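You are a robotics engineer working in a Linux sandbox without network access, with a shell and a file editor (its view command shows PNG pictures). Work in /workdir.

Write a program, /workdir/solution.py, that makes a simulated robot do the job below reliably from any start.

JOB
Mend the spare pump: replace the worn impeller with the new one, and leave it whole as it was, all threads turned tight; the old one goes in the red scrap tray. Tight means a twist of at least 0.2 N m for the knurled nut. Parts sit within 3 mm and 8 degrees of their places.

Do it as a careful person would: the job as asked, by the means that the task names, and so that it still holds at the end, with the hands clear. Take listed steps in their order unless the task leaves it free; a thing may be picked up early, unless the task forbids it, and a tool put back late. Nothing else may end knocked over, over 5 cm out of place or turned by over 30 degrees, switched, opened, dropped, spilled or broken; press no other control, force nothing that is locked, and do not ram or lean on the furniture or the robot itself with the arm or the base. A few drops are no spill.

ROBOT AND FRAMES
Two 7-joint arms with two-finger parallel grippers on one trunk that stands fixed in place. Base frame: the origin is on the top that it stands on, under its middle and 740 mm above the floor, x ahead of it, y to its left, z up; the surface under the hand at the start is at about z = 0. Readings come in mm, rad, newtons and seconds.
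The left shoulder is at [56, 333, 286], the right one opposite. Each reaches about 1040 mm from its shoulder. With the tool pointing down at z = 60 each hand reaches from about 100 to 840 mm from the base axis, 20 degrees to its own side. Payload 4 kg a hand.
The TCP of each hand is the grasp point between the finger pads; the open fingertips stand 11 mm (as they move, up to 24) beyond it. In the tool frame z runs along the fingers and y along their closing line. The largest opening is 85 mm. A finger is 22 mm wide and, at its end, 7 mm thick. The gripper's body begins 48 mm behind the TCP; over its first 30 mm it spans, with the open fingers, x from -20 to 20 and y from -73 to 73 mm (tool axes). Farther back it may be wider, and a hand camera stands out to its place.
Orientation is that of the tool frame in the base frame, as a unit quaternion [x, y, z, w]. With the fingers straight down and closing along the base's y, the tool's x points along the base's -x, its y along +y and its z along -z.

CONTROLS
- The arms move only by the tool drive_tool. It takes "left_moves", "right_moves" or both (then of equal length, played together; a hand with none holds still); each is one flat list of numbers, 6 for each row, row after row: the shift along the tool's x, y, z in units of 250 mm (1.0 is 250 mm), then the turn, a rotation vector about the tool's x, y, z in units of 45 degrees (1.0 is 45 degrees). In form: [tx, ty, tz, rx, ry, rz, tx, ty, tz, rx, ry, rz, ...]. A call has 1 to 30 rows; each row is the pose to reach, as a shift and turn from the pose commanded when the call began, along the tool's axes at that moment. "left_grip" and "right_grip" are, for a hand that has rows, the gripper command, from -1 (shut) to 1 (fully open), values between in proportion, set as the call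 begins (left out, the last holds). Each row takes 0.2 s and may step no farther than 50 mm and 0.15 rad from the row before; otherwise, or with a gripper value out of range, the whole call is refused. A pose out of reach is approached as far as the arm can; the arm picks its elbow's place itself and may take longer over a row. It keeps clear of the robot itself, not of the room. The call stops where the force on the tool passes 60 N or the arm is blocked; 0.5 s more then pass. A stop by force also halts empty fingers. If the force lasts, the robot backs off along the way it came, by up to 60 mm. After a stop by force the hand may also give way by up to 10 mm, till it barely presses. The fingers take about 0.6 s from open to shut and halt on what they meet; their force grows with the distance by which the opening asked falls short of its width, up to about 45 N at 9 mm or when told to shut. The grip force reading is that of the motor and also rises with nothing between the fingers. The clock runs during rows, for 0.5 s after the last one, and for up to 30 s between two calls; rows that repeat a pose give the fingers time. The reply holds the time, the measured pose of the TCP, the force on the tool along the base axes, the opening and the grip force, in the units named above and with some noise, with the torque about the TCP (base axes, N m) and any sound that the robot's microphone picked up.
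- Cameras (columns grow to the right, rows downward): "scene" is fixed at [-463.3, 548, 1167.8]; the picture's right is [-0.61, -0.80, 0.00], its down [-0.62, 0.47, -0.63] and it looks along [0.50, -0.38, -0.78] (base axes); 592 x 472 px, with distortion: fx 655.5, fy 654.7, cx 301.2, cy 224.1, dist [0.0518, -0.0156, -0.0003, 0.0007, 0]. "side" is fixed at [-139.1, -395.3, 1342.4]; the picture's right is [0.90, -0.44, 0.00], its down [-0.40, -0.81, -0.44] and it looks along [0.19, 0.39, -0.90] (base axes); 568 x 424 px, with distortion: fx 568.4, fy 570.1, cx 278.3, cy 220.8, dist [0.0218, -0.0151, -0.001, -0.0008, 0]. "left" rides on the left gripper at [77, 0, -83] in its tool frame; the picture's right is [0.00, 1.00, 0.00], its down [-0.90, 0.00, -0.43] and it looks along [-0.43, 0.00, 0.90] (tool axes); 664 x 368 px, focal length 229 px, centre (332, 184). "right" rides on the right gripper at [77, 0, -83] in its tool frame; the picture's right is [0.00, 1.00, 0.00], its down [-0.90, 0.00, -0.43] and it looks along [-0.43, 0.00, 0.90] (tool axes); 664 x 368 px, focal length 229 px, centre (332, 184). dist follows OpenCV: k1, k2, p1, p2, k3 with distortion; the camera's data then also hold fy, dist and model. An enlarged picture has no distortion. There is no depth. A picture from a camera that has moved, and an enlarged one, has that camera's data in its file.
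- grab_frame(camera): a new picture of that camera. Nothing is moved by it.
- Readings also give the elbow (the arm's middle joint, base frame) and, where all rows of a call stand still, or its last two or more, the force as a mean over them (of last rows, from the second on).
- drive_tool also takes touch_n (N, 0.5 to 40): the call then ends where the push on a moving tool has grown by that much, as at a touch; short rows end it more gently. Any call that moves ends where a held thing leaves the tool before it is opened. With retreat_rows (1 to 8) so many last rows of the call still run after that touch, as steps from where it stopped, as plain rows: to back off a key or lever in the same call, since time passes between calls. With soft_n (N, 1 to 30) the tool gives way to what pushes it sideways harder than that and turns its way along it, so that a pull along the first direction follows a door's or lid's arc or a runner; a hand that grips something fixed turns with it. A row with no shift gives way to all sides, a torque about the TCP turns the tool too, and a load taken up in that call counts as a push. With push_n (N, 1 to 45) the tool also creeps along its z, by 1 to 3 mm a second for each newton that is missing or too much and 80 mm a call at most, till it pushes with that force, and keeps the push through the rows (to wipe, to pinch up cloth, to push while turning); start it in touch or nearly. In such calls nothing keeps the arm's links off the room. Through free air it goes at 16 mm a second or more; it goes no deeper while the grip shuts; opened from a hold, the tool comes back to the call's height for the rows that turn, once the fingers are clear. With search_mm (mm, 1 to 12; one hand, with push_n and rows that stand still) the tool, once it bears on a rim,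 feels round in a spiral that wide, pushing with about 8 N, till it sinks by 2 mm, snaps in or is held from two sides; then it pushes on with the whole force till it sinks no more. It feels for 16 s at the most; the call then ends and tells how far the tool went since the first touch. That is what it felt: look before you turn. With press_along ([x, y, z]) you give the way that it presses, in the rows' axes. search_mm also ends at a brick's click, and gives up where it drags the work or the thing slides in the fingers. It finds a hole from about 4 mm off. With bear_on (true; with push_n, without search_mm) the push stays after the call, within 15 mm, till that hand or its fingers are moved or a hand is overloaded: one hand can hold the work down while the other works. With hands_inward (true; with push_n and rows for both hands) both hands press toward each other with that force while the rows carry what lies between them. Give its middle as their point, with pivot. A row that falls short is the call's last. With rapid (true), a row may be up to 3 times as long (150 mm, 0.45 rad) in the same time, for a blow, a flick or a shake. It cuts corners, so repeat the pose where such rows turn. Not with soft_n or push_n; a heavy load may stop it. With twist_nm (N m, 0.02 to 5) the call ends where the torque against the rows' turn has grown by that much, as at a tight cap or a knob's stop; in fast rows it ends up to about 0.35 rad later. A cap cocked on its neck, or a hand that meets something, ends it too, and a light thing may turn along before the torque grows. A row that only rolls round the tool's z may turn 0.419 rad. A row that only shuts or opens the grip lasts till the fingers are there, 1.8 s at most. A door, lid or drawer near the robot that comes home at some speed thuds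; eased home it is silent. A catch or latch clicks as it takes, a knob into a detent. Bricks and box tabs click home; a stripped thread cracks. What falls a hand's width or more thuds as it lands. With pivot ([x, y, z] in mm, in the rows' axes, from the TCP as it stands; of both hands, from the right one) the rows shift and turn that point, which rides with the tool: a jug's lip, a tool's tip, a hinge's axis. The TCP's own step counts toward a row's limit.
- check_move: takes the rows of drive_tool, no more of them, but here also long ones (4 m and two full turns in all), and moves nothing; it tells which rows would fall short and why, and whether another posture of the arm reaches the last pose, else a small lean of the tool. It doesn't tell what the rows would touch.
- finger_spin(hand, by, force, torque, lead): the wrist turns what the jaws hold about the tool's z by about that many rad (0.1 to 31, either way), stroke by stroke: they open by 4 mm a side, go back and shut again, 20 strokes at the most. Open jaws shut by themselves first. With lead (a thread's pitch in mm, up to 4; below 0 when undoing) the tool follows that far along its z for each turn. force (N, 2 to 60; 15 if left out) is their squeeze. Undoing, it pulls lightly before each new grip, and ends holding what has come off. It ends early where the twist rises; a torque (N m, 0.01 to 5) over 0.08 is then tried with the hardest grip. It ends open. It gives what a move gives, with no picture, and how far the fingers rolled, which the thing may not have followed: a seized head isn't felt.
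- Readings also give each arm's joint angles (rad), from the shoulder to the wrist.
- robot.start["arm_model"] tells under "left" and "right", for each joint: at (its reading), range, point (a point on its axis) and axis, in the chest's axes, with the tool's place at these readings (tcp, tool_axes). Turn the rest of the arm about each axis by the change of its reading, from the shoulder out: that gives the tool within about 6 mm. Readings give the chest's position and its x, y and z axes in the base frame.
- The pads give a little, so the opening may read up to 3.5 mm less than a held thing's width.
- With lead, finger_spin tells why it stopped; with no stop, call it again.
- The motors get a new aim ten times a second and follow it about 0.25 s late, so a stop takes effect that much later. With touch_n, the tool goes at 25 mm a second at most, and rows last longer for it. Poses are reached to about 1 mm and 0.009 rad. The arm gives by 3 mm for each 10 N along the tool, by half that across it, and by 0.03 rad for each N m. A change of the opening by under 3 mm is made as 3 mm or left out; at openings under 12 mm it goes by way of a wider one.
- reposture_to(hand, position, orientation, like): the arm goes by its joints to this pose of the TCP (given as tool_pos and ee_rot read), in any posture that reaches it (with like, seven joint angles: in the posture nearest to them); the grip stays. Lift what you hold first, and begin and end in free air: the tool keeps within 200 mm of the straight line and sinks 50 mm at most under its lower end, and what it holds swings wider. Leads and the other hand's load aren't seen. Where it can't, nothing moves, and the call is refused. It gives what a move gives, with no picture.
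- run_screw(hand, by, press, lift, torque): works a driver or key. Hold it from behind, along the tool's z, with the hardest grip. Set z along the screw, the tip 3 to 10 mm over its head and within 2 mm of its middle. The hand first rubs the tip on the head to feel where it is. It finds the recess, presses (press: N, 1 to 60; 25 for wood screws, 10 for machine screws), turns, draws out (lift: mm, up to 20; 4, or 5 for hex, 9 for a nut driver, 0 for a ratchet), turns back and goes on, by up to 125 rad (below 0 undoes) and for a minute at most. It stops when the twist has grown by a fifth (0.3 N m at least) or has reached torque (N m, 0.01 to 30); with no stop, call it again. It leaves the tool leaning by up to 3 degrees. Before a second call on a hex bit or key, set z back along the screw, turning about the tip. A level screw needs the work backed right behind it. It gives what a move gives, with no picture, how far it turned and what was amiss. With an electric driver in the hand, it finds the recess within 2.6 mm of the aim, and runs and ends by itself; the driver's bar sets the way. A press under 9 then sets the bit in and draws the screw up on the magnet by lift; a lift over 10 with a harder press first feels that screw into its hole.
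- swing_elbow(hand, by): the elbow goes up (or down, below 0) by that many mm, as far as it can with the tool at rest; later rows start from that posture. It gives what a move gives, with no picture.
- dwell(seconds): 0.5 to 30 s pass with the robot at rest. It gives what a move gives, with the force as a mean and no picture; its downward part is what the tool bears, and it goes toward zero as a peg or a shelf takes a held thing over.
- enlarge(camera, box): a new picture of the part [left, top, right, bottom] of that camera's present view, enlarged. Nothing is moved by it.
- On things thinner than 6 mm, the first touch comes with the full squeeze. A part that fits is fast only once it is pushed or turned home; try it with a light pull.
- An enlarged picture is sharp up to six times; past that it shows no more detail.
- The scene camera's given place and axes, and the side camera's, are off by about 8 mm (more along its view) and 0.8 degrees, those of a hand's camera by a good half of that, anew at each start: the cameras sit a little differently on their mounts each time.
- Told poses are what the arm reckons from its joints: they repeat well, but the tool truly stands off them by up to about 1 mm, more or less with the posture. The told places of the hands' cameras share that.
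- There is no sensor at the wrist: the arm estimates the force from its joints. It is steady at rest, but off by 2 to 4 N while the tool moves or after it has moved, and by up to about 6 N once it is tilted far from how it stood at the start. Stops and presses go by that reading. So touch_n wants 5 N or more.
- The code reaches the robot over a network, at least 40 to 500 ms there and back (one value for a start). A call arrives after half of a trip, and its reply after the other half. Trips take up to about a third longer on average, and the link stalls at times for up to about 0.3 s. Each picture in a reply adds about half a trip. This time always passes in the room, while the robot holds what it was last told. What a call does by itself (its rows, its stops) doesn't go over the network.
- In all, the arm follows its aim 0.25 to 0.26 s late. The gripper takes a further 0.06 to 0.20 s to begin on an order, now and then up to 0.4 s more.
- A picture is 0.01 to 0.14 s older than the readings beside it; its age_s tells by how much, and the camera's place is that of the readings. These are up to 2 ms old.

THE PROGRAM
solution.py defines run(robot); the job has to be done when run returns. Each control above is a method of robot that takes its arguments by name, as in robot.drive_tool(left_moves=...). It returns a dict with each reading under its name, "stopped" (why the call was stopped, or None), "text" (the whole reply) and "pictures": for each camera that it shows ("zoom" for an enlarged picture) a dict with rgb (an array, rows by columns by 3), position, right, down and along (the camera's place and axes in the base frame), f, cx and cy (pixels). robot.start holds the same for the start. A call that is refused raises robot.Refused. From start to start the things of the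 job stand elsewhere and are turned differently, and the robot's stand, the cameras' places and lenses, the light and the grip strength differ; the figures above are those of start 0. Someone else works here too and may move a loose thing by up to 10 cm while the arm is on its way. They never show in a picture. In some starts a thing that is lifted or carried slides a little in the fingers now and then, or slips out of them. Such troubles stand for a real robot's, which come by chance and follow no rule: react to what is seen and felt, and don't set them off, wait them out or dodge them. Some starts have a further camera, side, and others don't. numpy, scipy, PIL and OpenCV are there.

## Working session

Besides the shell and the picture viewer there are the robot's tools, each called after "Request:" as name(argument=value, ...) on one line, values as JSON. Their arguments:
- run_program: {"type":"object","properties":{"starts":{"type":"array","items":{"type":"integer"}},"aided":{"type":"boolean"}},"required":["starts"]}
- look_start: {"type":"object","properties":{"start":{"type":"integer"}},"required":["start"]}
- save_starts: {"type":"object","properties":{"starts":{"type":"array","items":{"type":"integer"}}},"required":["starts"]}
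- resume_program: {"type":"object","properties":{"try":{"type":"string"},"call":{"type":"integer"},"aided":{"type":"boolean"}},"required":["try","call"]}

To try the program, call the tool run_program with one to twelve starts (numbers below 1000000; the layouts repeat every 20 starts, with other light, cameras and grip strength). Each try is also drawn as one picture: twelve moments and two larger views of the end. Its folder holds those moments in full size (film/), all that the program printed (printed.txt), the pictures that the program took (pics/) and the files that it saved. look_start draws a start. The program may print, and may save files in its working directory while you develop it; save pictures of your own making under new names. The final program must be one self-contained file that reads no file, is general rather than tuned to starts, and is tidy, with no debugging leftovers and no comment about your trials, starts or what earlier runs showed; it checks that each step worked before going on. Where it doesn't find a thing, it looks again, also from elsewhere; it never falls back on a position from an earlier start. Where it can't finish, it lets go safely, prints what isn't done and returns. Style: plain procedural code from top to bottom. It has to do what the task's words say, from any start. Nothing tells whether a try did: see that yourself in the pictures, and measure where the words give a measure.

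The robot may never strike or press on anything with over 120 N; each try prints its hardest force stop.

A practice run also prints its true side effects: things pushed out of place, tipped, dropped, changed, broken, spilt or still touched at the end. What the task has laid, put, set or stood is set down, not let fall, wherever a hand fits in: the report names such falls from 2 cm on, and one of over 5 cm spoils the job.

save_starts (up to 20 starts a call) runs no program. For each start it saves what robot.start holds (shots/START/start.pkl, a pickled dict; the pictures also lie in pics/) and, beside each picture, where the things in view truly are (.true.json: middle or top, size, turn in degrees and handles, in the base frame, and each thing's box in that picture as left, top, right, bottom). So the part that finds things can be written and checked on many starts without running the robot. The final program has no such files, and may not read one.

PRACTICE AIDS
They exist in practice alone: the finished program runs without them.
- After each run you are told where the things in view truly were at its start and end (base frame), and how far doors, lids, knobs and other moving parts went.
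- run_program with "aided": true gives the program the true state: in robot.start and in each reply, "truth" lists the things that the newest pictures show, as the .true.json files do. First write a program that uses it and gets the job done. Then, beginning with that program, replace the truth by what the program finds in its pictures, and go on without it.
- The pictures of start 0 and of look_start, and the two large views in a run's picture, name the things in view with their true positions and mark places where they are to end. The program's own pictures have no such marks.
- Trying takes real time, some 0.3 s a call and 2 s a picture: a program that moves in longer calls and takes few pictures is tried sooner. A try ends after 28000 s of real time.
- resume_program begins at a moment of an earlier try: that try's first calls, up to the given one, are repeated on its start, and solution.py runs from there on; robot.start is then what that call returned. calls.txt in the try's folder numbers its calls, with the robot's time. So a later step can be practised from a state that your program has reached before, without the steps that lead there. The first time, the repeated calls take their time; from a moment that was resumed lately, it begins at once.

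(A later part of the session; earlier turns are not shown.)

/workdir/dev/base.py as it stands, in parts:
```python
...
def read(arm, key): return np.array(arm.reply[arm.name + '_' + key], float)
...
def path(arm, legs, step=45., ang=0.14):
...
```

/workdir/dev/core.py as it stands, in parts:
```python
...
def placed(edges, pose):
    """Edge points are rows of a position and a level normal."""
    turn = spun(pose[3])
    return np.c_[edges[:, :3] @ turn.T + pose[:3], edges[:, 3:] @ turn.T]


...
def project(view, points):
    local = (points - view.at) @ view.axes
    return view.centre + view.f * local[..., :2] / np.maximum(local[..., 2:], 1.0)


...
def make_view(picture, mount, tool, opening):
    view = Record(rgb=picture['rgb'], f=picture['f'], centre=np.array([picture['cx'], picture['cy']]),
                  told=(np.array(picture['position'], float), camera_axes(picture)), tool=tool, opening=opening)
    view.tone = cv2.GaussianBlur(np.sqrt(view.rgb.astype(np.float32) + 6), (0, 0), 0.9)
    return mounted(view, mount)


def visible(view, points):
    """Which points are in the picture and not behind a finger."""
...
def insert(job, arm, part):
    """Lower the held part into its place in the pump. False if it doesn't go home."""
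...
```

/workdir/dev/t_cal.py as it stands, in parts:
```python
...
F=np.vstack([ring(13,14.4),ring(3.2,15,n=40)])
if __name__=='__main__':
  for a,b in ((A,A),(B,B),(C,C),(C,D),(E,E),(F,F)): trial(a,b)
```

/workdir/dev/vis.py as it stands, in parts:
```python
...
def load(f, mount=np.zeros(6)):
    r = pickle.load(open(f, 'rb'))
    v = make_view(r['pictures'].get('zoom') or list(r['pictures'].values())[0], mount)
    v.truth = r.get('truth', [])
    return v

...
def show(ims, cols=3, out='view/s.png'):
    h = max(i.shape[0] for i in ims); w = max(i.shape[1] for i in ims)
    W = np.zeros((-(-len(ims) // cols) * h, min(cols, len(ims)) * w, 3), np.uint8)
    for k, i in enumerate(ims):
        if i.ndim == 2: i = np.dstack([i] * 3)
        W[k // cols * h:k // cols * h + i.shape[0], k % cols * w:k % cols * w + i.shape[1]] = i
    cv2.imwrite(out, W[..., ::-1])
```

View /workdir/runs/015_start10/film.png

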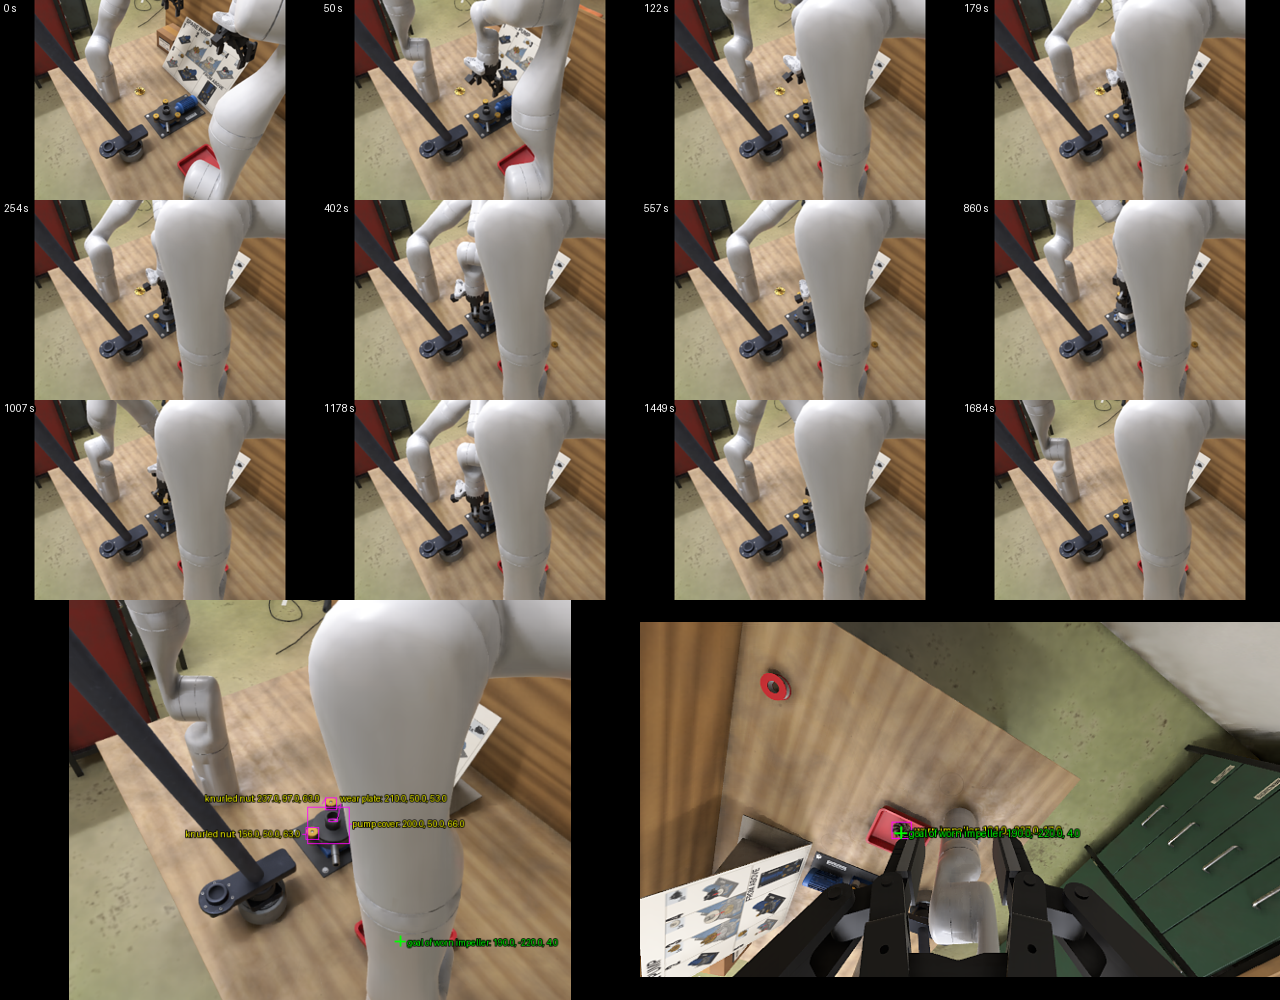

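```bash
cd /workdir && awk '$1>=63 && $1<=125' runs/015_start10/log.txt | cut -c1-190 | sed 's/  */ /g' | awk 'NR<=14 || NR>36'
```

```text
 63 170.6 . l drive [0.0 0.0 0.0 0.0] {'left_grip': -1.0} -> [237.2 96.7 83.0] y127.0 F [1.3 0.9 1.1] T0.06 w25.6 j-0.0/-0.0 
 63 170.6 < grip True
 63 170.6 > unscrew left knurled nut
 63 170.6 > stroke_ends left
 65 170.6 < stroke_ends [np.float64(-0.2825032865646797), np.float64(4.71749671343532)]
 66 173.4 . l drive [ 0.0 0.0 -0.4 -143.2] -> [237.5 96.1 83.5] y-89.4 F [ 3.2 -0.4 0.5] T-0.09 w25.6 j0.7/-1.9 
 67 174.5 . l drive [0.0 0.0 0.0 0.0] {'left_grip': -0.11} -> [236.2 95.9 83.3] y-89.8 F [ 0.6 -0.2 0.6] T0.02 w38.4 j0.7/-1.9 
 68 178.8 . l drive [ 0.0 0.0 -0.0 286.5] -> [236.6 95.5 83.8] y-16.4 F [-0.6 0.8 0.7] T-0.05 w38.4 j-1.2/1.4 
 69 179.7 . l drive [0.0 0.0 0.0 0.0] -> [236.5 95.6 83.6] y-16.0 F [-0.2 0.6 1.0] T-0.05 w38.4 j-1.2/1.4 
 70 180.7 . l drive [0.0 0.0 0.0 0.0] {'left_grip': -1.0} -> [236.6 96.1 83.8] y-16.0 F [0.7 2.2 1.4] T0.01 w25.6 j-1.2/1.4 
 71 185.0 . l drive [ 0.0 0.0 -0.8 -286.5] -> [237.3 96.9 84.0] y-89.4 F [ 2.9 2.7 -0.6] T-0.14 w25.3 j0.8/-1.8 
 72 186.2 . l drive [0.0 0.0 0.0 0.0] {'left_grip': -0.11} -> [236.3 95.7 84.2] y-89.8 F [0.1 0.6 0.0] T-0.13 w38.4 j0.8/-1.8 
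 73 190.6 . l drive [ 0.0 0.0 -0.0 286.5] -> [236.5 95.7 84.1] y-16.4 F [ 0.9 -0.6 0.8] T-0.08 w38.4 j-1.2/1.4 
 74 191.4 . l drive [ 0.0 0.0 -0.0 -0.0] -> [236.2 96.0 83.9] y-16.2 F [ 0.7 -0.1 0.9] T-0.04 w38.4 j-1.2/1.4 
 97 242.3 . l drive [0.0 0.0 0.0 0.0] {'left_grip': -1.0} -> [236.9 96.2 87.5] y-16.1 F [1.4 2.9 1.9] T0.02 w26.0 j-1.3/1.4 
 98 246.6 . l drive [ 0.0 0.0 -0.8 -286.5] -> [237.3 96.5 88.3] y-89.5 F [1.1 3.2 0.4] T-0.05 w26.0 j0.8/-1.9 
 99 247.9 . l drive [ 0.0 0.0 -4.0 -0.0] -> [237.3 96.5 88.3] y-89.5 F [ 3.2 0.8 -12.5] T-0.05 w26.0 j0.8/-1.9 
 100 248.7 . l drive [ 0.0 0.0 4.0 -0.0] -> [237.4 96.5 88.3] y-89.0 F [ 2.1 3.8 -0.4] T-0.13 w26.0 j0.8/-1.9 
 101 249.8 . l drive [0.0 0.0 0.0 0.0] {'left_grip': -0.11} -> [236.4 95.4 88.5] y-89.6 F [ 0.3 0.1 -0.5] T-0.10 w37.6 j0.8/-1.9 
 102 254.1 . l drive [ 0.0 0.0 -0.0 286.5] -> [236.5 95.8 88.4] y-16.3 F [ 0.6 0.2 -0.5] T0.01 w37.6 j-1.3/1.4 
 103 255.0 . l drive [0.0 0.0 0.0 0.0] -> [236.3 95.9 88.2] y-16.0 F [ 0.2 -0.3 -0.1] T-0.04 w37.6 j-1.3/1.4 
 104 256.2 . l drive [0.0 0.0 0.0 0.0] {'left_grip': -1.0} -> [236.5 96.4 88.2] y-16.0 F [1.0 1.5 0.1] T-0.08 w25.6 j-1.3/1.4 
 105 260.7 . l drive [ 0.0 0.0 -0.8 -286.5] -> [237.4 97.2 88.8] y-89.0 F [1.5 3.4 1.2] T-0.15 w25.3 j0.7/-1.9 
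 106 261.9 . l drive [ 0.0 0.0 -4.0 -0.0] -> [237.3 97.1 88.8] y-89.0 F [ 3.0 1.2 -11.7] T-0.11 w25.3 j0.7/-1.9 
 107 262.8 . l drive [0.0 0.0 4.0 0.0] -> [237.3 97.1 88.8] y-89.0 F [1.6 3.2 0.9] T-0.10 w25.3 j0.7/-1.9 
 108 264.0 . l drive [0.0 0.0 0.0 0.0] {'left_grip': -0.11} -> [236.7 96.2 88.7] y-89.4 F [0.4 0.1 0.8] T-0.10 w38.0 j0.7/-1.9 
 109 268.3 . l drive [ 0.0 0.0 -0.0 286.5] -> [236.8 96.0 89.2] y-16.4 F [ 0.5 -0.2 0.6] T-0.10 w38.0 j-1.3/1.3 
 110 269.2 . l drive [ 0.0 0.0 -0.0 0.0] -> [236.2 95.8 89.3] y-16.3 F [ 0.6 -0.6 0.0] T-0.11 w38.0 j-1.3/1.3 
 111 270.4 . l drive [0.0 0.0 0.0 0.0] {'left_grip': -1.0} -> [236.3 96.3 89.3] y-16.2 F [1.5 1.0 0.6] T-0.09 w26.0 j-1.3/1.3 
 112 274.7 . l drive [ 0.0 0.0 -0.8 -286.5] -> [236.8 96.6 89.8] y-89.1 F [2.5 3.6 0.6] T-0.13 w26.0 j1.0/-1.7 
 113 276.0 . l drive [ 0.0 0.0 -4.0 -0.0] -> [236.5 96.5 92.9] y-89.2 F [ 3.2 2.4 -0.9] T-0.16 w26.0 j1.0/-1.7 
 114 276.8 . l drive [ 0.0 0.0 -44.2 0.0] -> [235.7 95.0 137.5] y-89.5 F [-0.9 0.0 0.4] T-0.06 w26.0 j1.1/-1.9 
 115 279.3 . l drive [ 0.0 0.0 -0.0 143.2] -> [237.1 96.4 137.8] y127.0 F [ 0.3 1.0 -0.4] T-0.06 w26.0 j-0.7/-0.3 
 115 279.3 > set_down left [368.0 -220.0 0.0 0.0]
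 116 282.4 . l repos -> [236.7 95.9 345.4] y127.0 F [ 0.5 -0.6 0.5] T-0.16 w26.0 j-0.2/0.0 
 117 286.6 . l repos -> [ 361.1 -207.8 345.0] y119.2 F [0.0 0.3 0.3] T-0.04 w26.0 j-0.0/-0.0 
 118 289.2 . l repos -> [ 367.9 -220.0 137.6] y119.2 F [-0.5 0.3 1.4] T-0.06 w26.0 j-0.0/-0.0 
 119 289.2 > look_at_load left
 120 289.2 fit nut guess [367.9 -220.0 110.6 -151.6] -> [366.6 -219.8 110.8 -153.6] score 0.82 z err [-1.4 -0.8 0.8 0.0] tilt 1
 120 289.2 < look_at_load True
 120 289.2 offset [0.8 1.0 -26.8 87.2]
 120 289.2 > lower left [368.0 -220.0 0.0 0.0] 10.0
 121 294.3 . l drive [ 0.8 -1.0 101.2 0.0] {'touch_n': 10} -> [ 369.2 -220.5 36.8] y119.2 F [ 0.0 -0.2 0.0] T0.08 w26.0 j-0.0/-0.0 
 122 296.6 . l drive [ 0.0 0.0 15.0 0.0] {'touch_n': 6} -> [ 369.1 -220.1 28.0] y119.2 F [0.7 1.4 0.7] T0.05 w26.0 j-0.0/-0.0 stopped in row 8 (left hand): the force on the tool cha
 122 296.6 < lower 1.151705089146759
 123 297.9 . l drive [0.0 0.0 0.0 0.0] {'left_grip': -0.11} -> [ 369.1 -220.1 27.9] y119.2 F [0.9 0.9 0.1] T0.04 w37.6 j-0.0/-0.0 
 124 299.1 . l drive [ 0.1 -0.3 -110.0 -0.0] -> [ 369.7 -219.8 137.9] y119.2 F [ 1.4 -0.5 -1.4] T-0.10 w37.6 j-0.0/-0.0 
 124 299.1 < set_down True
 124 299.1 > take_off knurled nut
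 124 299.1 > free_place knurled nut 
 125 301.7 . l repos -> [ 362.2 -206.7 344.6] y119.2 F [0.4 0.6 0.4] T-0.27 w37.6 j-0.0/-0.0 
```

```bash
cd /workdir && grep -v " \. " runs/015_start10/log.txt | awk '$1>=250' | grep -v "look_at_load\|stroke_ends\|> lower\|> grip\|< grip True" | cut -c1-150 | sed 's/  */ /g; s/guess \[[^]]*\]//' | head -120
```

```text
 266 582.5 > set_down left [276.0 -72.0 0.0 0.0]
 269 585.9 fit nut  -> [274.6 -71.5 110.6 -170.6] score 0.90 z err [-1.4 -0.5 0.6 0.0] tilt 0
 269 585.9 offset [1.1 1.3 -26.8 96.6]
 271 593.2 < lower 0.2647515662697515
 273 595.7 < set_down True
 273 595.7 > take_off pump cover
 273 595.7 > free_place pump cover 
 276 603.0 < free_place [276.0 452.0 0.0 0.0]
 281 612.1 fit cover  -> [209.0 49.5 48.0 -0.7] score 0.73 err [-1.0 -0.5 -0.0 -0.7] tilt 0
 281 612.1 colour dull -0.71 -0.14 -0.25
 284 616.0 fit cover  -> [209.2 49.3 48.0 -0.5] score 0.77 err [-0.8 -0.7 -0.0 -0.5] tilt 0
 284 616.0 colour dull -1.54 -0.09 -0.18
 286 618.4 > set_down left [276.0 452.0 0.0 0.0]
 292 630.3 fit cover  -> [276.0 452.7 100.2 90.2] score 0.82 z err [-0.8 -0.3 0.2 -0.8] tilt 0
 292 630.3 offset [-0.1 -0.3 -37.8 -119.0]
 294 637.2 < lower 0.19778443227425413
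 296 639.5 < set_down True
 296 639.5 > take_off wear plate
 296 639.5 > free_place wear plate 
 299 647.1 < free_place [452.0 -188.0 0.0 0.0]
 304 655.6 fit plate  -> [208.8 49.7 44.0 -0.8] score 0.83 err [-1.2 -0.3 -0.0 0.0] tilt 0
 304 655.6 colour brass 0.25 -0.14 -0.21
 307 660.0 fit plate  -> [209.2 49.0 44.0 -0.8] score 0.78 err [-0.8 -1.0 -0.0 0.0] tilt 0
 307 660.0 colour dull -0.46 -0.07 -0.14
 309 662.3 > set_down left [452.0 -188.0 0.0 0.0]
 315 672.7 fit plate  -> [433.0 -161.4 65.6 8.9] score 0.29 z err [-19.0 25.6 -41.4 0.0] tilt 0
 315 672.7 offset [0.0 -0.1 -29.3 -118.7]
 317 680.1 < lower 0.7999517978436828
 319 682.5 < set_down True
 319 682.5 > scrap worn impeller
 319 682.5 > pick_up worn impeller [198.0 -196.0 4.0 0.0]
 325 693.1 fit impeller  -> [209.2 49.2 32.0 -0.9] score 0.78 err [-0.8 -0.8 0.0 -0.9] tilt 0
 325 693.1 colour dull -1.20 0.04 -0.07
 328 697.6 fit impeller  -> [209.1 49.3 32.0 -0.8] score 0.71 err [-0.9 -0.7 0.0 -0.8] tilt 0
 328 697.6 colour dull -1.91 0.09 0.03
 330 699.8 < pick_up left
 334 703.6 > recognise left scrap tray [198.0 -196.0 0.0 0.0] 120
 334 703.6 > see_tray left [198.0 -196.0 0.0 0.0] 120
 334 703.6 < see_tray [186.0 -224.0 0.0 177.6]
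 334 703.6 < recognise True
 337 705.2 > recognise left scrap tray [186.0 -224.0 0.0 177.6] 120
 337 705.2 > see_tray left [186.0 -224.0 0.0 177.6] 120
 337 705.2 < see_tray [190.0 -228.0 0.0 5.7]
 337 705.2 < recognise True
 337 705.2 > set_down left [190.0 -228.0 4.0 5.7]
 340 706.5 fit impeller  -> [189.0 -229.6 101.4 -15.6] score 0.81 z err [-1.0 -1.6 1.4 -0.6] tilt 0
 340 706.5 offset [-1.4 1.3 -36.6 -118.8]
 342 713.5 < lower 5.459837979296601
 344 716.2 < set_down True
 345 716.2 fit impeller  -> [190.0 -227.6 4.0 -15.4] score 0.81 err [-1.0 -0.6 0.0 -0.4] tilt 0
 345 716.2 colour dull -1.06 0.01 -0.09
 345 716.2 > put_in new impeller
 345 716.2 > pick_up new impeller [209.3 49.3 32.0 -0.8]
 345 716.2 > park left
 352 736.5 fit impeller  -> [198.8 272.8 0.0 -47.1] score 0.79 err [-0.2 -1.2 0.0 -0.1] tilt 0
 352 736.5 colour brass -0.56 0.16 0.81
 355 742.2 fit impeller  -> [198.6 272.9 0.0 -47.1] score 0.78 err [-0.4 -1.1 0.0 -0.1] tilt 0
 355 742.2 colour brass -0.98 0.28 1.04
 357 744.4 < pick_up right
 357 744.4 > insert right new impeller
 361 748.6 fit impeller  -> [211.3 50.0 102.2 -90.2] score 0.82 z err [0.3 0.0 2.2 -0.2] tilt 0
 361 748.6 offset [-1.0 0.6 -35.7 55.9]
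 363 751.5 fit impeller  -> [209.1 48.9 56.0 -90.1] score 0.86 z err [0.1 -1.1 0.0 -0.1] tilt 0
 363 751.5 offset [-0.1 0.6 -37.7 56.0]
 370 760.0 < lower 32.107568150744626
 370 760.0 < insert True
 373 762.1 fit impeller  -> [209.4 49.3 32.7 -90.0] score 0.80 z err [-0.6 -0.7 0.7 0.0] tilt 0
 373 762.1 colour brass -0.29 0.11 0.59
 373 762.1 < put_in right
 373 762.1 > put_in wear plate
 373 762.1 > pick_up wear plate [209.3 49.3 44.0 -0.8]
 379 771.9 fit plate  -> [450.7 -188.3 -0.0 8.5] score 0.78 err [-1.3 -0.3 -0.0 0.0] tilt 0
 379 771.9 colour brass 0.46 -0.16 -0.26
 382 778.0 fit plate  -> [451.0 -187.8 -0.0 5.7] score 0.68 err [-1.0 0.2 -0.0 0.0] tilt 0
 382 778.0 colour dull -0.16 -0.11 -0.23
 384 780.3 < pick_up right
 384 780.3 > insert right wear plate
 390 790.0 fit plate  -> [210.1 50.3 110.7 53.4] score 0.74 z err [0.1 0.3 1.7 0.0] tilt 0
 390 790.0 offset [-1.3 -0.1 -26.8 165.0]
 392 792.8 fit plate  -> [209.0 46.5 64.7 49.9] score 0.41 z err [-1.0 -2.5 -1.3 0.0] tilt 0
 392 792.8 offset [-1.3 -0.1 -26.8 165.0]
 396 798.7 < lower 45.281117769881405
 396 798.7 < insert True
 399 801.0 fit plate  -> [207.6 44.3 34.7 53.6] score 0.73 z err [-2.4 -4.7 -9.3 0.0] tilt 0
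 399 801.0 colour brass 0.30 -0.14 -0.25
 399 801.0 > pick_up wear plate [209.3 49.3 44.0 -0.8]
 403 803.1 fit plate  -> [209.5 49.0 45.3 53.4] score 0.76 err [-0.5 0.0 1.3 0.0] tilt 0
 403 803.1 colour brass 0.34 -0.14 -0.25
 406 807.5 fit plate  -> [209.4 48.7 45.3 50.5] score 0.58 err [-0.6 -0.3 1.3 0.0] tilt 0
 406 807.5 colour brass 0.25 -0.14 -0.23
 408 809.8 < pick_up right
 408 809.8 > insert right wear plate
 412 811.7 fit plate  -> [209.2 47.5 105.7 46.2] score 0.39 z err [-0.8 -2.5 -2.3 0.0] tilt 0
 412 811.7 offset [0.3 -0.2 -28.7 162.1]
 414 814.4 fit plate  -> [209.1 48.0 64.9 55.4] score 0.41 z err [-0.9 -2.0 -1.1 0.0] tilt 0
 414 814.4 offset [0.3 -0.2 -28.7 162.1]
 421 822.9 < lower 45.281101528774315
 421 822.9 < insert True
 424 825.2 fit plate  -> [209.4 47.9 39.5 73.7] score 0.63 z err [-0.6 -3.1 -4.5 0.0] tilt 0
 424 825.2 colour brass 0.28 -0.15 -0.25
 424 825.2 < put_in right
 424 825.2 > put_in pump cover
 424 825.2 > pick_up pump cover [209.3 49.3 48.0 -0.8]
 424 825.2 > park right
 430 839.7 fit cover  -> [276.5 452.5 0.0 90.4] score 0.84 err [-0.4 0.5 0.0 -0.6] tilt 0
 430 839.7 colour dull -0.72 -0.15 -0.24
 433 845.6 fit cover  -> [276.5 452.2 -0.0 90.3] score 0.88 err [-0.3 0.2 -0.0 -0.7] tilt 0
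 433 845.6 colour dull -1.09 -0.12 -0.25
 435 848.0 < pick_up left
 435 848.0 > insert left pump cover
 441 860.0 fit cover  -> [208.4 48.3 100.0 41.5] score 0.58 z err [-1.6 -0.7 -0.0 41.5] tilt 0
 441 860.0 offset [-0.3 1.4 -38.0 -77.0]
 443 862.0 fit cover  -> [209.3 49.6 77.6 -0.5] score 0.79 z err [-0.7 -0.4 -0.4 -0.5] tilt 0
 443 862.0 offset [-0.4 1.1 -38.3 -119.0]
 447 868.6 < lower 47.84833299628777
 447 868.6 < insert True
 450 870.9 fit cover  -> [209.1 49.8 46.5 -1.0] score 0.79 z err [-0.9 -0.2 -1.5 -1.0] tilt 0
 450 870.9 colour dull -0.69 -0.15 -0.24
 450 870.9 < put_in left
 450 870.9 > put_in knurled nut
```

```bash
cd /workdir && ls runs/015_start10/pics | sed -n '9,14p'; cat runs/015_start10/pics/315_zoom.json | cut -c1-400; cat > dev/replay.py <<'EOF'
import sys, glob, json, pickle, os; sys.path.insert(0,'/workdir/dev')
import core; from core import *
from vis import show
np.set_printoptions(precision=1, suppress=True, linewidth=200)
def rundir(r): return r if os.path.isdir(r) else glob.glob('/workdir/runs/'+r)[0]
def picture(run, n):
    b='%s/pics/%03d_zoom'%(rundir(run),n)
    j=json.load(open(b+'.json')); j['rgb']=cv2.imread(b+'.png')[...,::-1].copy()
    return j
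def view_of(run, f): return make_view(picture(run,f['n']), f['mount'], f['tool'], f['opening'])
def fits(run): return pickle.load(open(rundir(run)+'/fits.pkl','rb'))
def overlay(v, shape, poses, text='', gamma=.7):
    im=(255*(v.rgb/255.)**gamma).astype(np.uint8).copy()
    for pose,c in zip(poses,((0,255,0),(255,0,255))):
        E=placed(shape.edges,pose)[:,:3]
        for p,ok in zip(project(v,E)-.5,visible(v,E)):
            if np.abs(p).max()<5000: cv2.circle(im,tuple(np.round(p*16).astype(int)),20 if ok else 8,c if ok else (255,0,0),-1,cv2.LINE_AA,4)
    cv2.putText(im,text,(3,16),0,.55,(0,255,255),2); return im
if __name__=='__main__':
    ims=[]
    for a in sys.argv[1:]:
        run,ns=a.split(':'); F=fits(run)
        for n in map(int,ns.split(',')):
            fs=[f for f in F if f['n']==n]
            if not fs:
                im=picture(run,n)['rgb']; cv2.putText(im,'%s %d'%(run,n),(3,16),0,.55,(0,255,255),2); ims.append(im); continue
            f=fs[0]; ims.append(overlay(view_of(run,f),getattr(core,f['shape']),[f['pose']],'%s %d %.2f'%(run,n,f['score'])))
    show(ims,3,'/workdir/view/s.png')
EOF
python3 dev/replay.py 015_start10:315,390,392,399,412,424,441,443,361
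```

```text
010_zoom.json
010_zoom.png
011_zoom.json
011_zoom.png
013_zoom.json
013_zoom.pngcat: runs/015_start10/pics/315_zoom.json: No such file or directory
Traceback (most recent call last):
  File "/workdir/dev/replay.py", line 27, in <module>
    f=fs[0]; ims.append(overlay(view_of(run,f),getattr(core,f['shape']),[f['pose']],'%s %d %.2f'%(run,n,f['score'])))
                                ~~~~~~~^^^^^^^
  File "/workdir/dev/replay.py", line 10, in view_of
    def view_of(run, f): return make_view(picture(run,f['n']), f['mount'], f['tool'], f['opening'])
                                          ~~~~~~~^^^^^^^^^^^^
  File "/workdir/dev/replay.py", line 8, in picture
    j=json.load(open(b+'.json')); j['rgb']=cv2.imread(b+'.png')[...,::-1].copy()
                ~~~~^^^^^^^^^^^
FileNotFoundError: [Errno 2] No such file or directory: '/workdir/runs/015_start10/pics/315_zoom.json'
```

View /workdir/view/s.png

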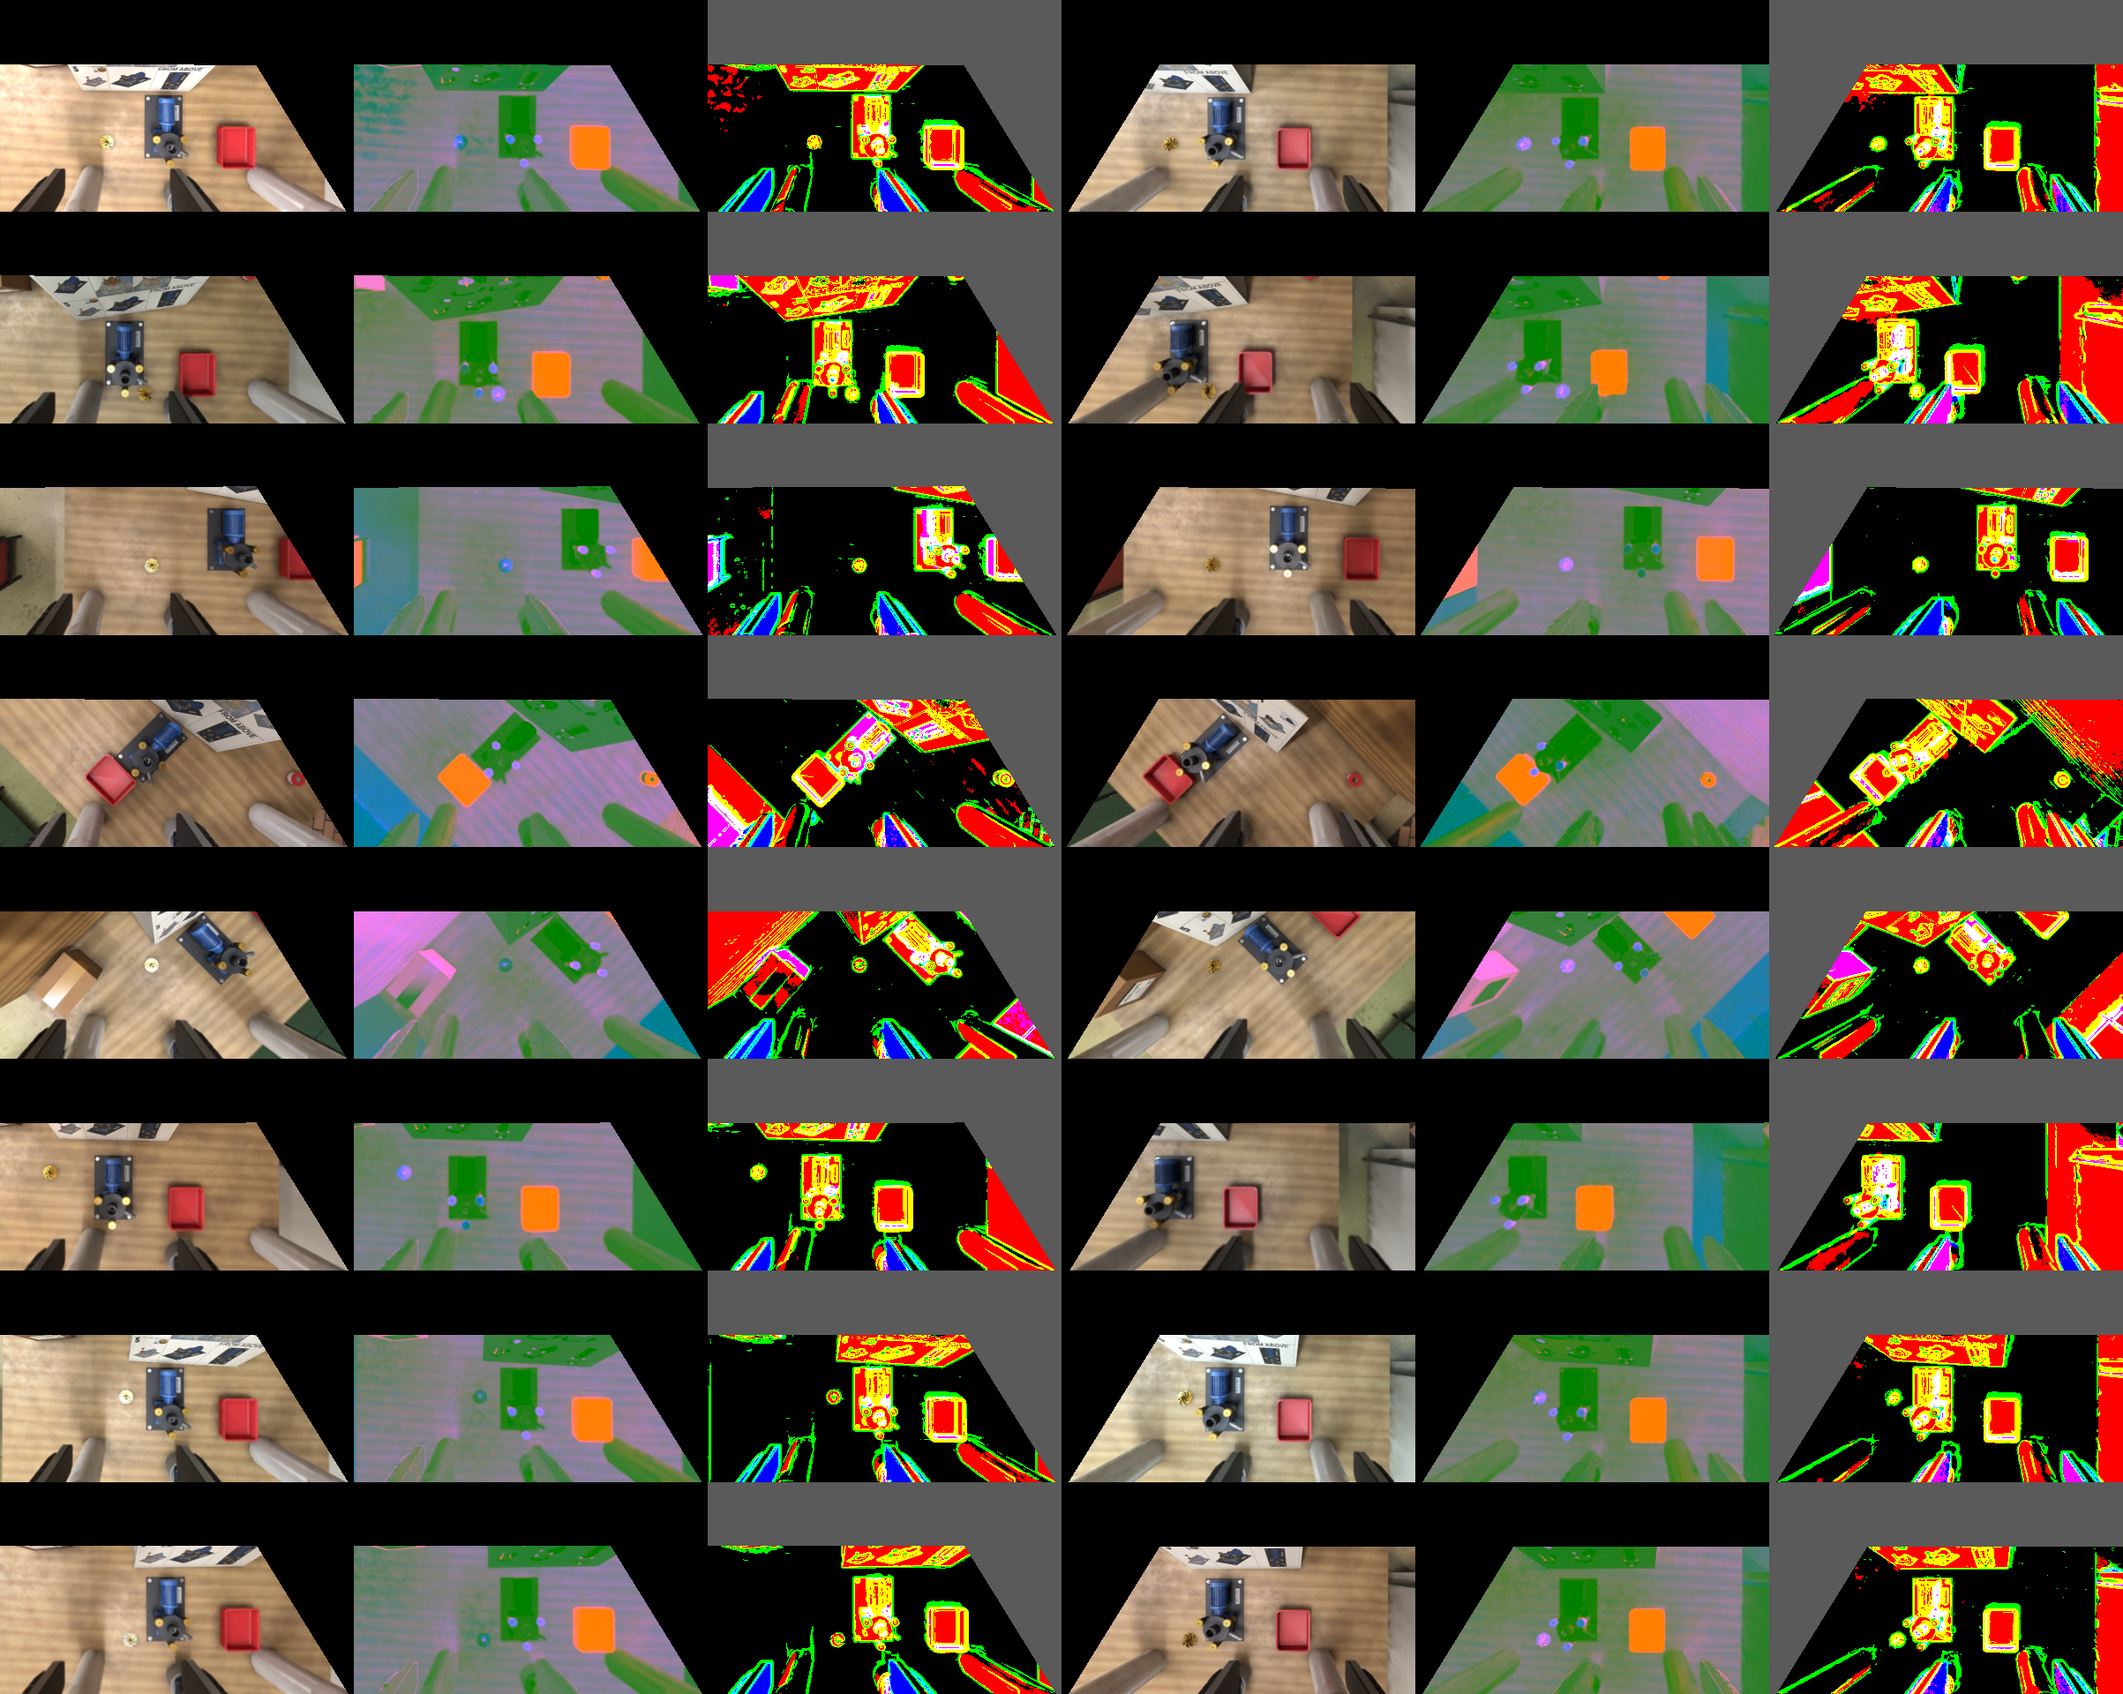

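```bash
cd /workdir && awk '$1>=470 && $1<=545' runs/015_start10/log.txt | cut -c1-250 | sed 's/  */ /g' | awk 'NR<=26' ; grep "twist_nm" runs/015_start10/log.txt | cut -c1-230| sed 's/  */ /g' | awk '{print $1,$2,$(14),$(15),$16,$17,$(22),$(23),$(24),$25,$26,$27,$28,$29,$30}' | head -24
```

```text
 470 904.9 . l drive [0.0 0.0 0.0 0.0] -> [237.4 96.1 104.2] y127.0 F [-0.4 -0.2 0.6] T0.05 w26.0 j-0.0/-0.0 
 471 905.7 . l drive [ 0.1 -0.3 6.3 0.0] -> [238.2 96.4 97.8] y127.0 F [-0.1 0.5 0.5] T0.04 w26.0 j-0.0/-0.0 
 471 905.7 > lower left [236.9 95.7 62.0 0.0] 70
 472 906.6 . l drive [0.0 0.0 1.0 0.0] {'touch_n': 10} -> [237.8 96.4 96.3] y127.0 F [-0.1 -0.4 0.7] T-0.06 w26.0 j-0.0/-0.0 
 473 908.4 . l drive [ 0.0 0.0 13.0 0.0] {'touch_n': 6} -> [237.0 96.6 88.3] y127.0 F [-0.4 -0.9 1.3] T0.05 w25.6 j-0.0/-0.0 stopped in row 6 (left hand): the force on the tool changed by as much as was asked; the commanded pose now li 
 473 908.4 < lower 61.54392398616879
 473 908.4 < insert True
 474 909.5 . l drive [0.0 0.0 0.0 0.0] {'left_grip': -0.11} -> [237.8 95.9 88.2] y127.0 F [-0.2 -0.1 1.8] T0.00 w38.4 j-0.0/-0.0 
 475 910.5 . l drive [ -0.0 -0.1 -49.7 0.0] -> [237.6 96.7 138.8] y127.0 F [ 0.4 -1.0 -0.3] T-0.14 w38.4 j-0.1/-0.0 
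 476 910.5 fit nut guess [235.9 96.1 61.5 -151.9] -> [236.0 96.2 61.6 -147.9] score 0.84 z err [-1.0 -0.8 -0.4 0.0] tilt 0
 476 910.5 colour brass 0.17 -0.01 0.42
 476 910.5 < put_in left
 476 910.5 > screw_down left knurled nut
 477 913.4 . l drive [ 0.7 0.6 49.0 -0.0] {'touch_n': 10} -> [238.3 95.4 89.1] y127.0 F [-1.1 -0.7 0.1] T-0.01 w38.4 j-0.0/-0.0 
 477 913.4 > stroke_ends left
 479 913.4 < stroke_ends [np.float64(-0.283020001308147), np.float64(4.716979998691853)]
 480 914.5 . l drive [0.0 0.0 0.0 0.0] {'left_grip': -0.11} -> [238.2 95.5 89.2] y127.0 F [-1.2 -0.7 0.4] T-0.01 w38.4 j-0.0/-0.0 
 481 917.1 . l drive [ 0.0 0.0 -0.0 -143.2] -> [238.1 95.0 89.5] y-89.5 F [ 1.0 -0.5 0.7] T-0.14 w38.4 j0.7/-1.9 
 482 918.0 . l drive [ 0.0 0.0 0.0 -0.0] -> [238.0 95.1 89.3] y-89.8 F [ 0.8 -0.2 0.7] T-0.11 w38.4 j0.7/-1.9 
 483 918.8 . l drive [ 0.6 -1.1 0.3 -0.0] -> [237.0 95.6 89.2] y-89.8 F [ 0.6 -1.0 0.4] T-0.08 w38.4 j0.7/-1.9 
 484 920.0 . l drive [0.0 0.0 0.0 0.0] {'left_grip': -1.0} -> [237.2 95.6 89.3] y-89.8 F [ 1.2 -0.8 0.4] T-0.10 w25.3 j0.7/-1.9 
 485 924.6 . l drive [ 0.0 0.0 0.8 286.5] {'twist_nm': 0.45} -> [237.8 95.9 88.6] y-16.3 F [3.9 2.8 0.6] T-0.13 w25.3 j-1.3/1.4 
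 486 925.7 . l drive [0.0 0.0 0.0 0.0] {'left_grip': -0.11} -> [237.3 95.7 88.1] y-16.4 F [0.2 0.4 1.1] T-0.07 w38.0 j-1.3/1.4 
 487 926.5 . l drive [0.0 0.0 0.0 0.0] {'left_grip': -0.11} -> [237.3 95.9 88.1] y-16.3 F [0.2 0.4 1.1] T-0.06 w38.0 j-1.3/1.4 
 488 930.9 . l drive [ 0.0 0.0 -0.0 -286.5] -> [236.9 95.5 88.3] y-89.5 F [0.6 0.3 1.1] T0.05 w38.0 j0.9/-1.7 
 489 931.7 . l drive [ 0.0 0.0 0.0 -0.0] -> [237.1 95.7 88.3] y-89.8 F [0.7 0.5 1.1] T0.05 w38.0 j0.9/-1.7 
485 924.6 [237.8 95.9 88.6] y-16.3 T-0.13 w25.3 j-1.3/1.4      
491 937.3 [237.9 96.2 87.6] y-16.4 T-0.04 w26.0 j-1.3/1.4      
497 950.0 [238.2 95.9 86.8] y-16.6 T0.00 w25.3 j-1.2/1.4      
503 962.6 [237.9 96.1 85.2] y-16.4 T0.00 w25.6 j-1.3/1.3      
509 975.3 [237.7 96.2 85.3] y-16.3 T-0.04 w25.3 j-1.3/1.4      
515 987.8 [238.1 95.9 83.7] y-16.6 T-0.02 w25.6 j-1.3/1.4      
521 1000.8 [237.2 96.3 83.7] y-16.3 -0.2] T-0.04 w25.6 j-1.2/1.4     
527 1012.9 [236.5 95.2 82.9] y48.3 T-0.13 w25.6 j-0.6/0.8 stopped in row 11 (left hand):
533 1021.6 [237.6 97.1 82.0] y-100.5 T-0.05 w25.3 j0.8/-1.6 stopped in row 2 (left hand):
539 1027.5 [237.6 96.6 83.0] y-101.0 T-0.08 w25.6 j0.7/-1.7 stopped in row 2 (left hand):
545 1033.2 [237.3 95.4 81.5] y-103.2 0.6] T-0.19 w25.6 j0.5/-1.8 stopped in row 2 (left
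552 1040.0 [237.4 95.9 83.0] y-100.6 1.3] T-0.02 w25.3 j0.5/-1.9 stopped in row 2 (left
558 1048.3 [237.6 96.0 81.1] y166.2 T-0.01 w25.6 j-0.1/-0.8 stopped in row 6 (left hand):
565 1056.8 [236.9 95.7 82.4] y-134.8 0.7] T-0.12 w25.6 j0.2/-1.5 stopped in row 3 (left
571 1063.6 [236.7 95.3 81.2] y-133.8 T-0.15 w25.6 j0.2/-1.5 stopped in row 3 (left hand):
577 1069.9 [237.5 96.2 81.2] y-106.8 0.9] T-0.16 w25.6 j0.6/-1.7 stopped in row 2 (left
584 1082.2 [237.6 96.1 81.5] y-15.1 T0.47 w25.6 j-1.3/1.3      
619 1126.5 [155.6 49.7 88.1] y-34.4 T0.01 w26.0 j-1.4/1.3      
625 1139.1 [155.8 49.8 86.9] y-34.6 T-0.09 w25.6 j-1.2/1.4      
631 1152.3 [156.0 49.7 85.8] y-34.3 T-0.03 w25.6 j-1.3/1.3      
637 1165.6 [155.7 49.6 84.9] y-34.6 0.4] T-0.02 w25.6 j-1.2/1.4     
643 1177.9 [155.8 49.8 84.9] y-34.4 T-0.08 w25.3 j-1.3/1.4      
649 1190.4 [156.0 49.6 84.2] y-34.6 T-0.05 w26.0 j-1.2/1.4      
656 1203.8 [155.6 49.5 82.9] y-34.4 1.3] T-0.02 w25.3 j-1.3/1.3     
```

```bash
cd /workdir && grep -n "enlarge" runs/015_start10/calls.txt | sed -n '1,4p;30,32p'; ls runs/015_start10/pics/*zoom.png | sed -n '1,4p;30,32p'; ls runs/015_start10/pics/*zoom.png | wc -l; grep -c enlarge runs/015_start10/calls.txt; python3 - <<'EOF'
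import pickle
F=pickle.load(open('/workdir/runs/015_start10/fits.pkl','rb'))
print([f['n'] for f in F][:8], len(set(f['n'] for f in F)))
EOF
grep -h "stopped in row" runs/011_start10/printed.txt | head -3 | cut -c100-400; grep "stopped in" runs/015_start10/log.txt | sed 's/.*stopped in row [0-9]*//' | sort | uniq -c
```

```text
8:8 26.9 s enlarge
9:9 27.6 s enlarge
10:10 28.1 s enlarge
13:13 36.8 s enlarge
198:198 445.5 s enlarge
202:202 449.7 s enlarge
205:205 453.7 s enlarge
runs/015_start10/pics/010_zoom.png
runs/015_start10/pics/011_zoom.png
runs/015_start10/pics/013_zoom.png
runs/015_start10/pics/017_zoom.png
runs/015_start10/pics/226_zoom.png
runs/015_start10/pics/233_zoom.png
runs/015_start10/pics/238_zoom.png
85
85
[9, 10, 17, 17, 17, 19, 19, 19] 73
w 25.6 j3/7 -0.023 -0.693 stopped in row 10 (right hand): the force on the tool changed by as mu 
w 34.8 j3/7 -0.005 -0.674 stopped in row 17 (right hand): the force on the tool changed by as mu 
-0.08 w 26.0 j3/7 -1.566 1.216 stopped in row 8 (right hand): the force on the tool changed by as muc 
      1  (left hand): the force on the tool changed by as much as was asked; the commanded pose now l 
      9  (left hand): the force on the tool changed by as much as was asked; the commanded pose now li 
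     47  (left hand): the torque grew by the amount asked; the commanded pose is now the measured one 
      3  (right hand): the force on the tool changed by as much as was asked; the commanded pose now  
```

```bash
cd /workdir && python3 - <<'EOF'
s=open('dev/replay.py').read()
s=s.replace("""    b='%s/pics/%03d_zoom'%(rundir(run),n)
""","""    d=rundir(run)
    calls=[int(l.split()[0]) for l in open(d+'/calls.txt') if l.split()[-1]=='enlarge' or 'enlarge' in l]
    files=sorted(glob.glob(d+'/pics/*_zoom.png'),key=lambda f:int(os.path.basename(f).split('_')[0]))
    calls=calls[-len(files):]
    b=files[calls.index(n)][:-4]
""")
open('dev/replay.py','w').write(s)
EOF
python3 dev/replay.py 015_start10:315,390,392,399,412,424,441,443,361 && grep -rh "commanded pose now l" runs/*/printed.txt | head -2 | cut -c1-600
```

```text
go [330 250  15] t 10.2 [330.1, 249.9, 24.2] yaw -0.1 stop stopped in row 11 (left hand): the force on the tool changed by as much as was asked; the commanded pose now lies on the row's line, as far along as the tool got F [-0.3, 0.9, 1.1] T [-0.19, -0.17, 0.07] w 0.0 33.9 j7 -2.1 {'stopped in row 11 (left hand)': "the force on the tool changed by as much as was asked; the commanded pose now lies on the row's line, as far along as the tool got"}
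go [330 200  20] t 250.5 [329.7, 200.3, 29.0] yaw 0.1 stop stopped in row 6 (left hand): the force on the tool changed by as much as was asked; the commanded pose now lies on the row's line, as far along as the tool got F [-0.1, 0.7, 0.1] T [-0.1, -0.2, 0.09] w 26.0 41.6 j7 -2.269 {'stopped in row 6 (left hand)': "the force on the tool changed by as much as was asked; the commanded pose now lies on the row's line, as far along as the tool got"}
```

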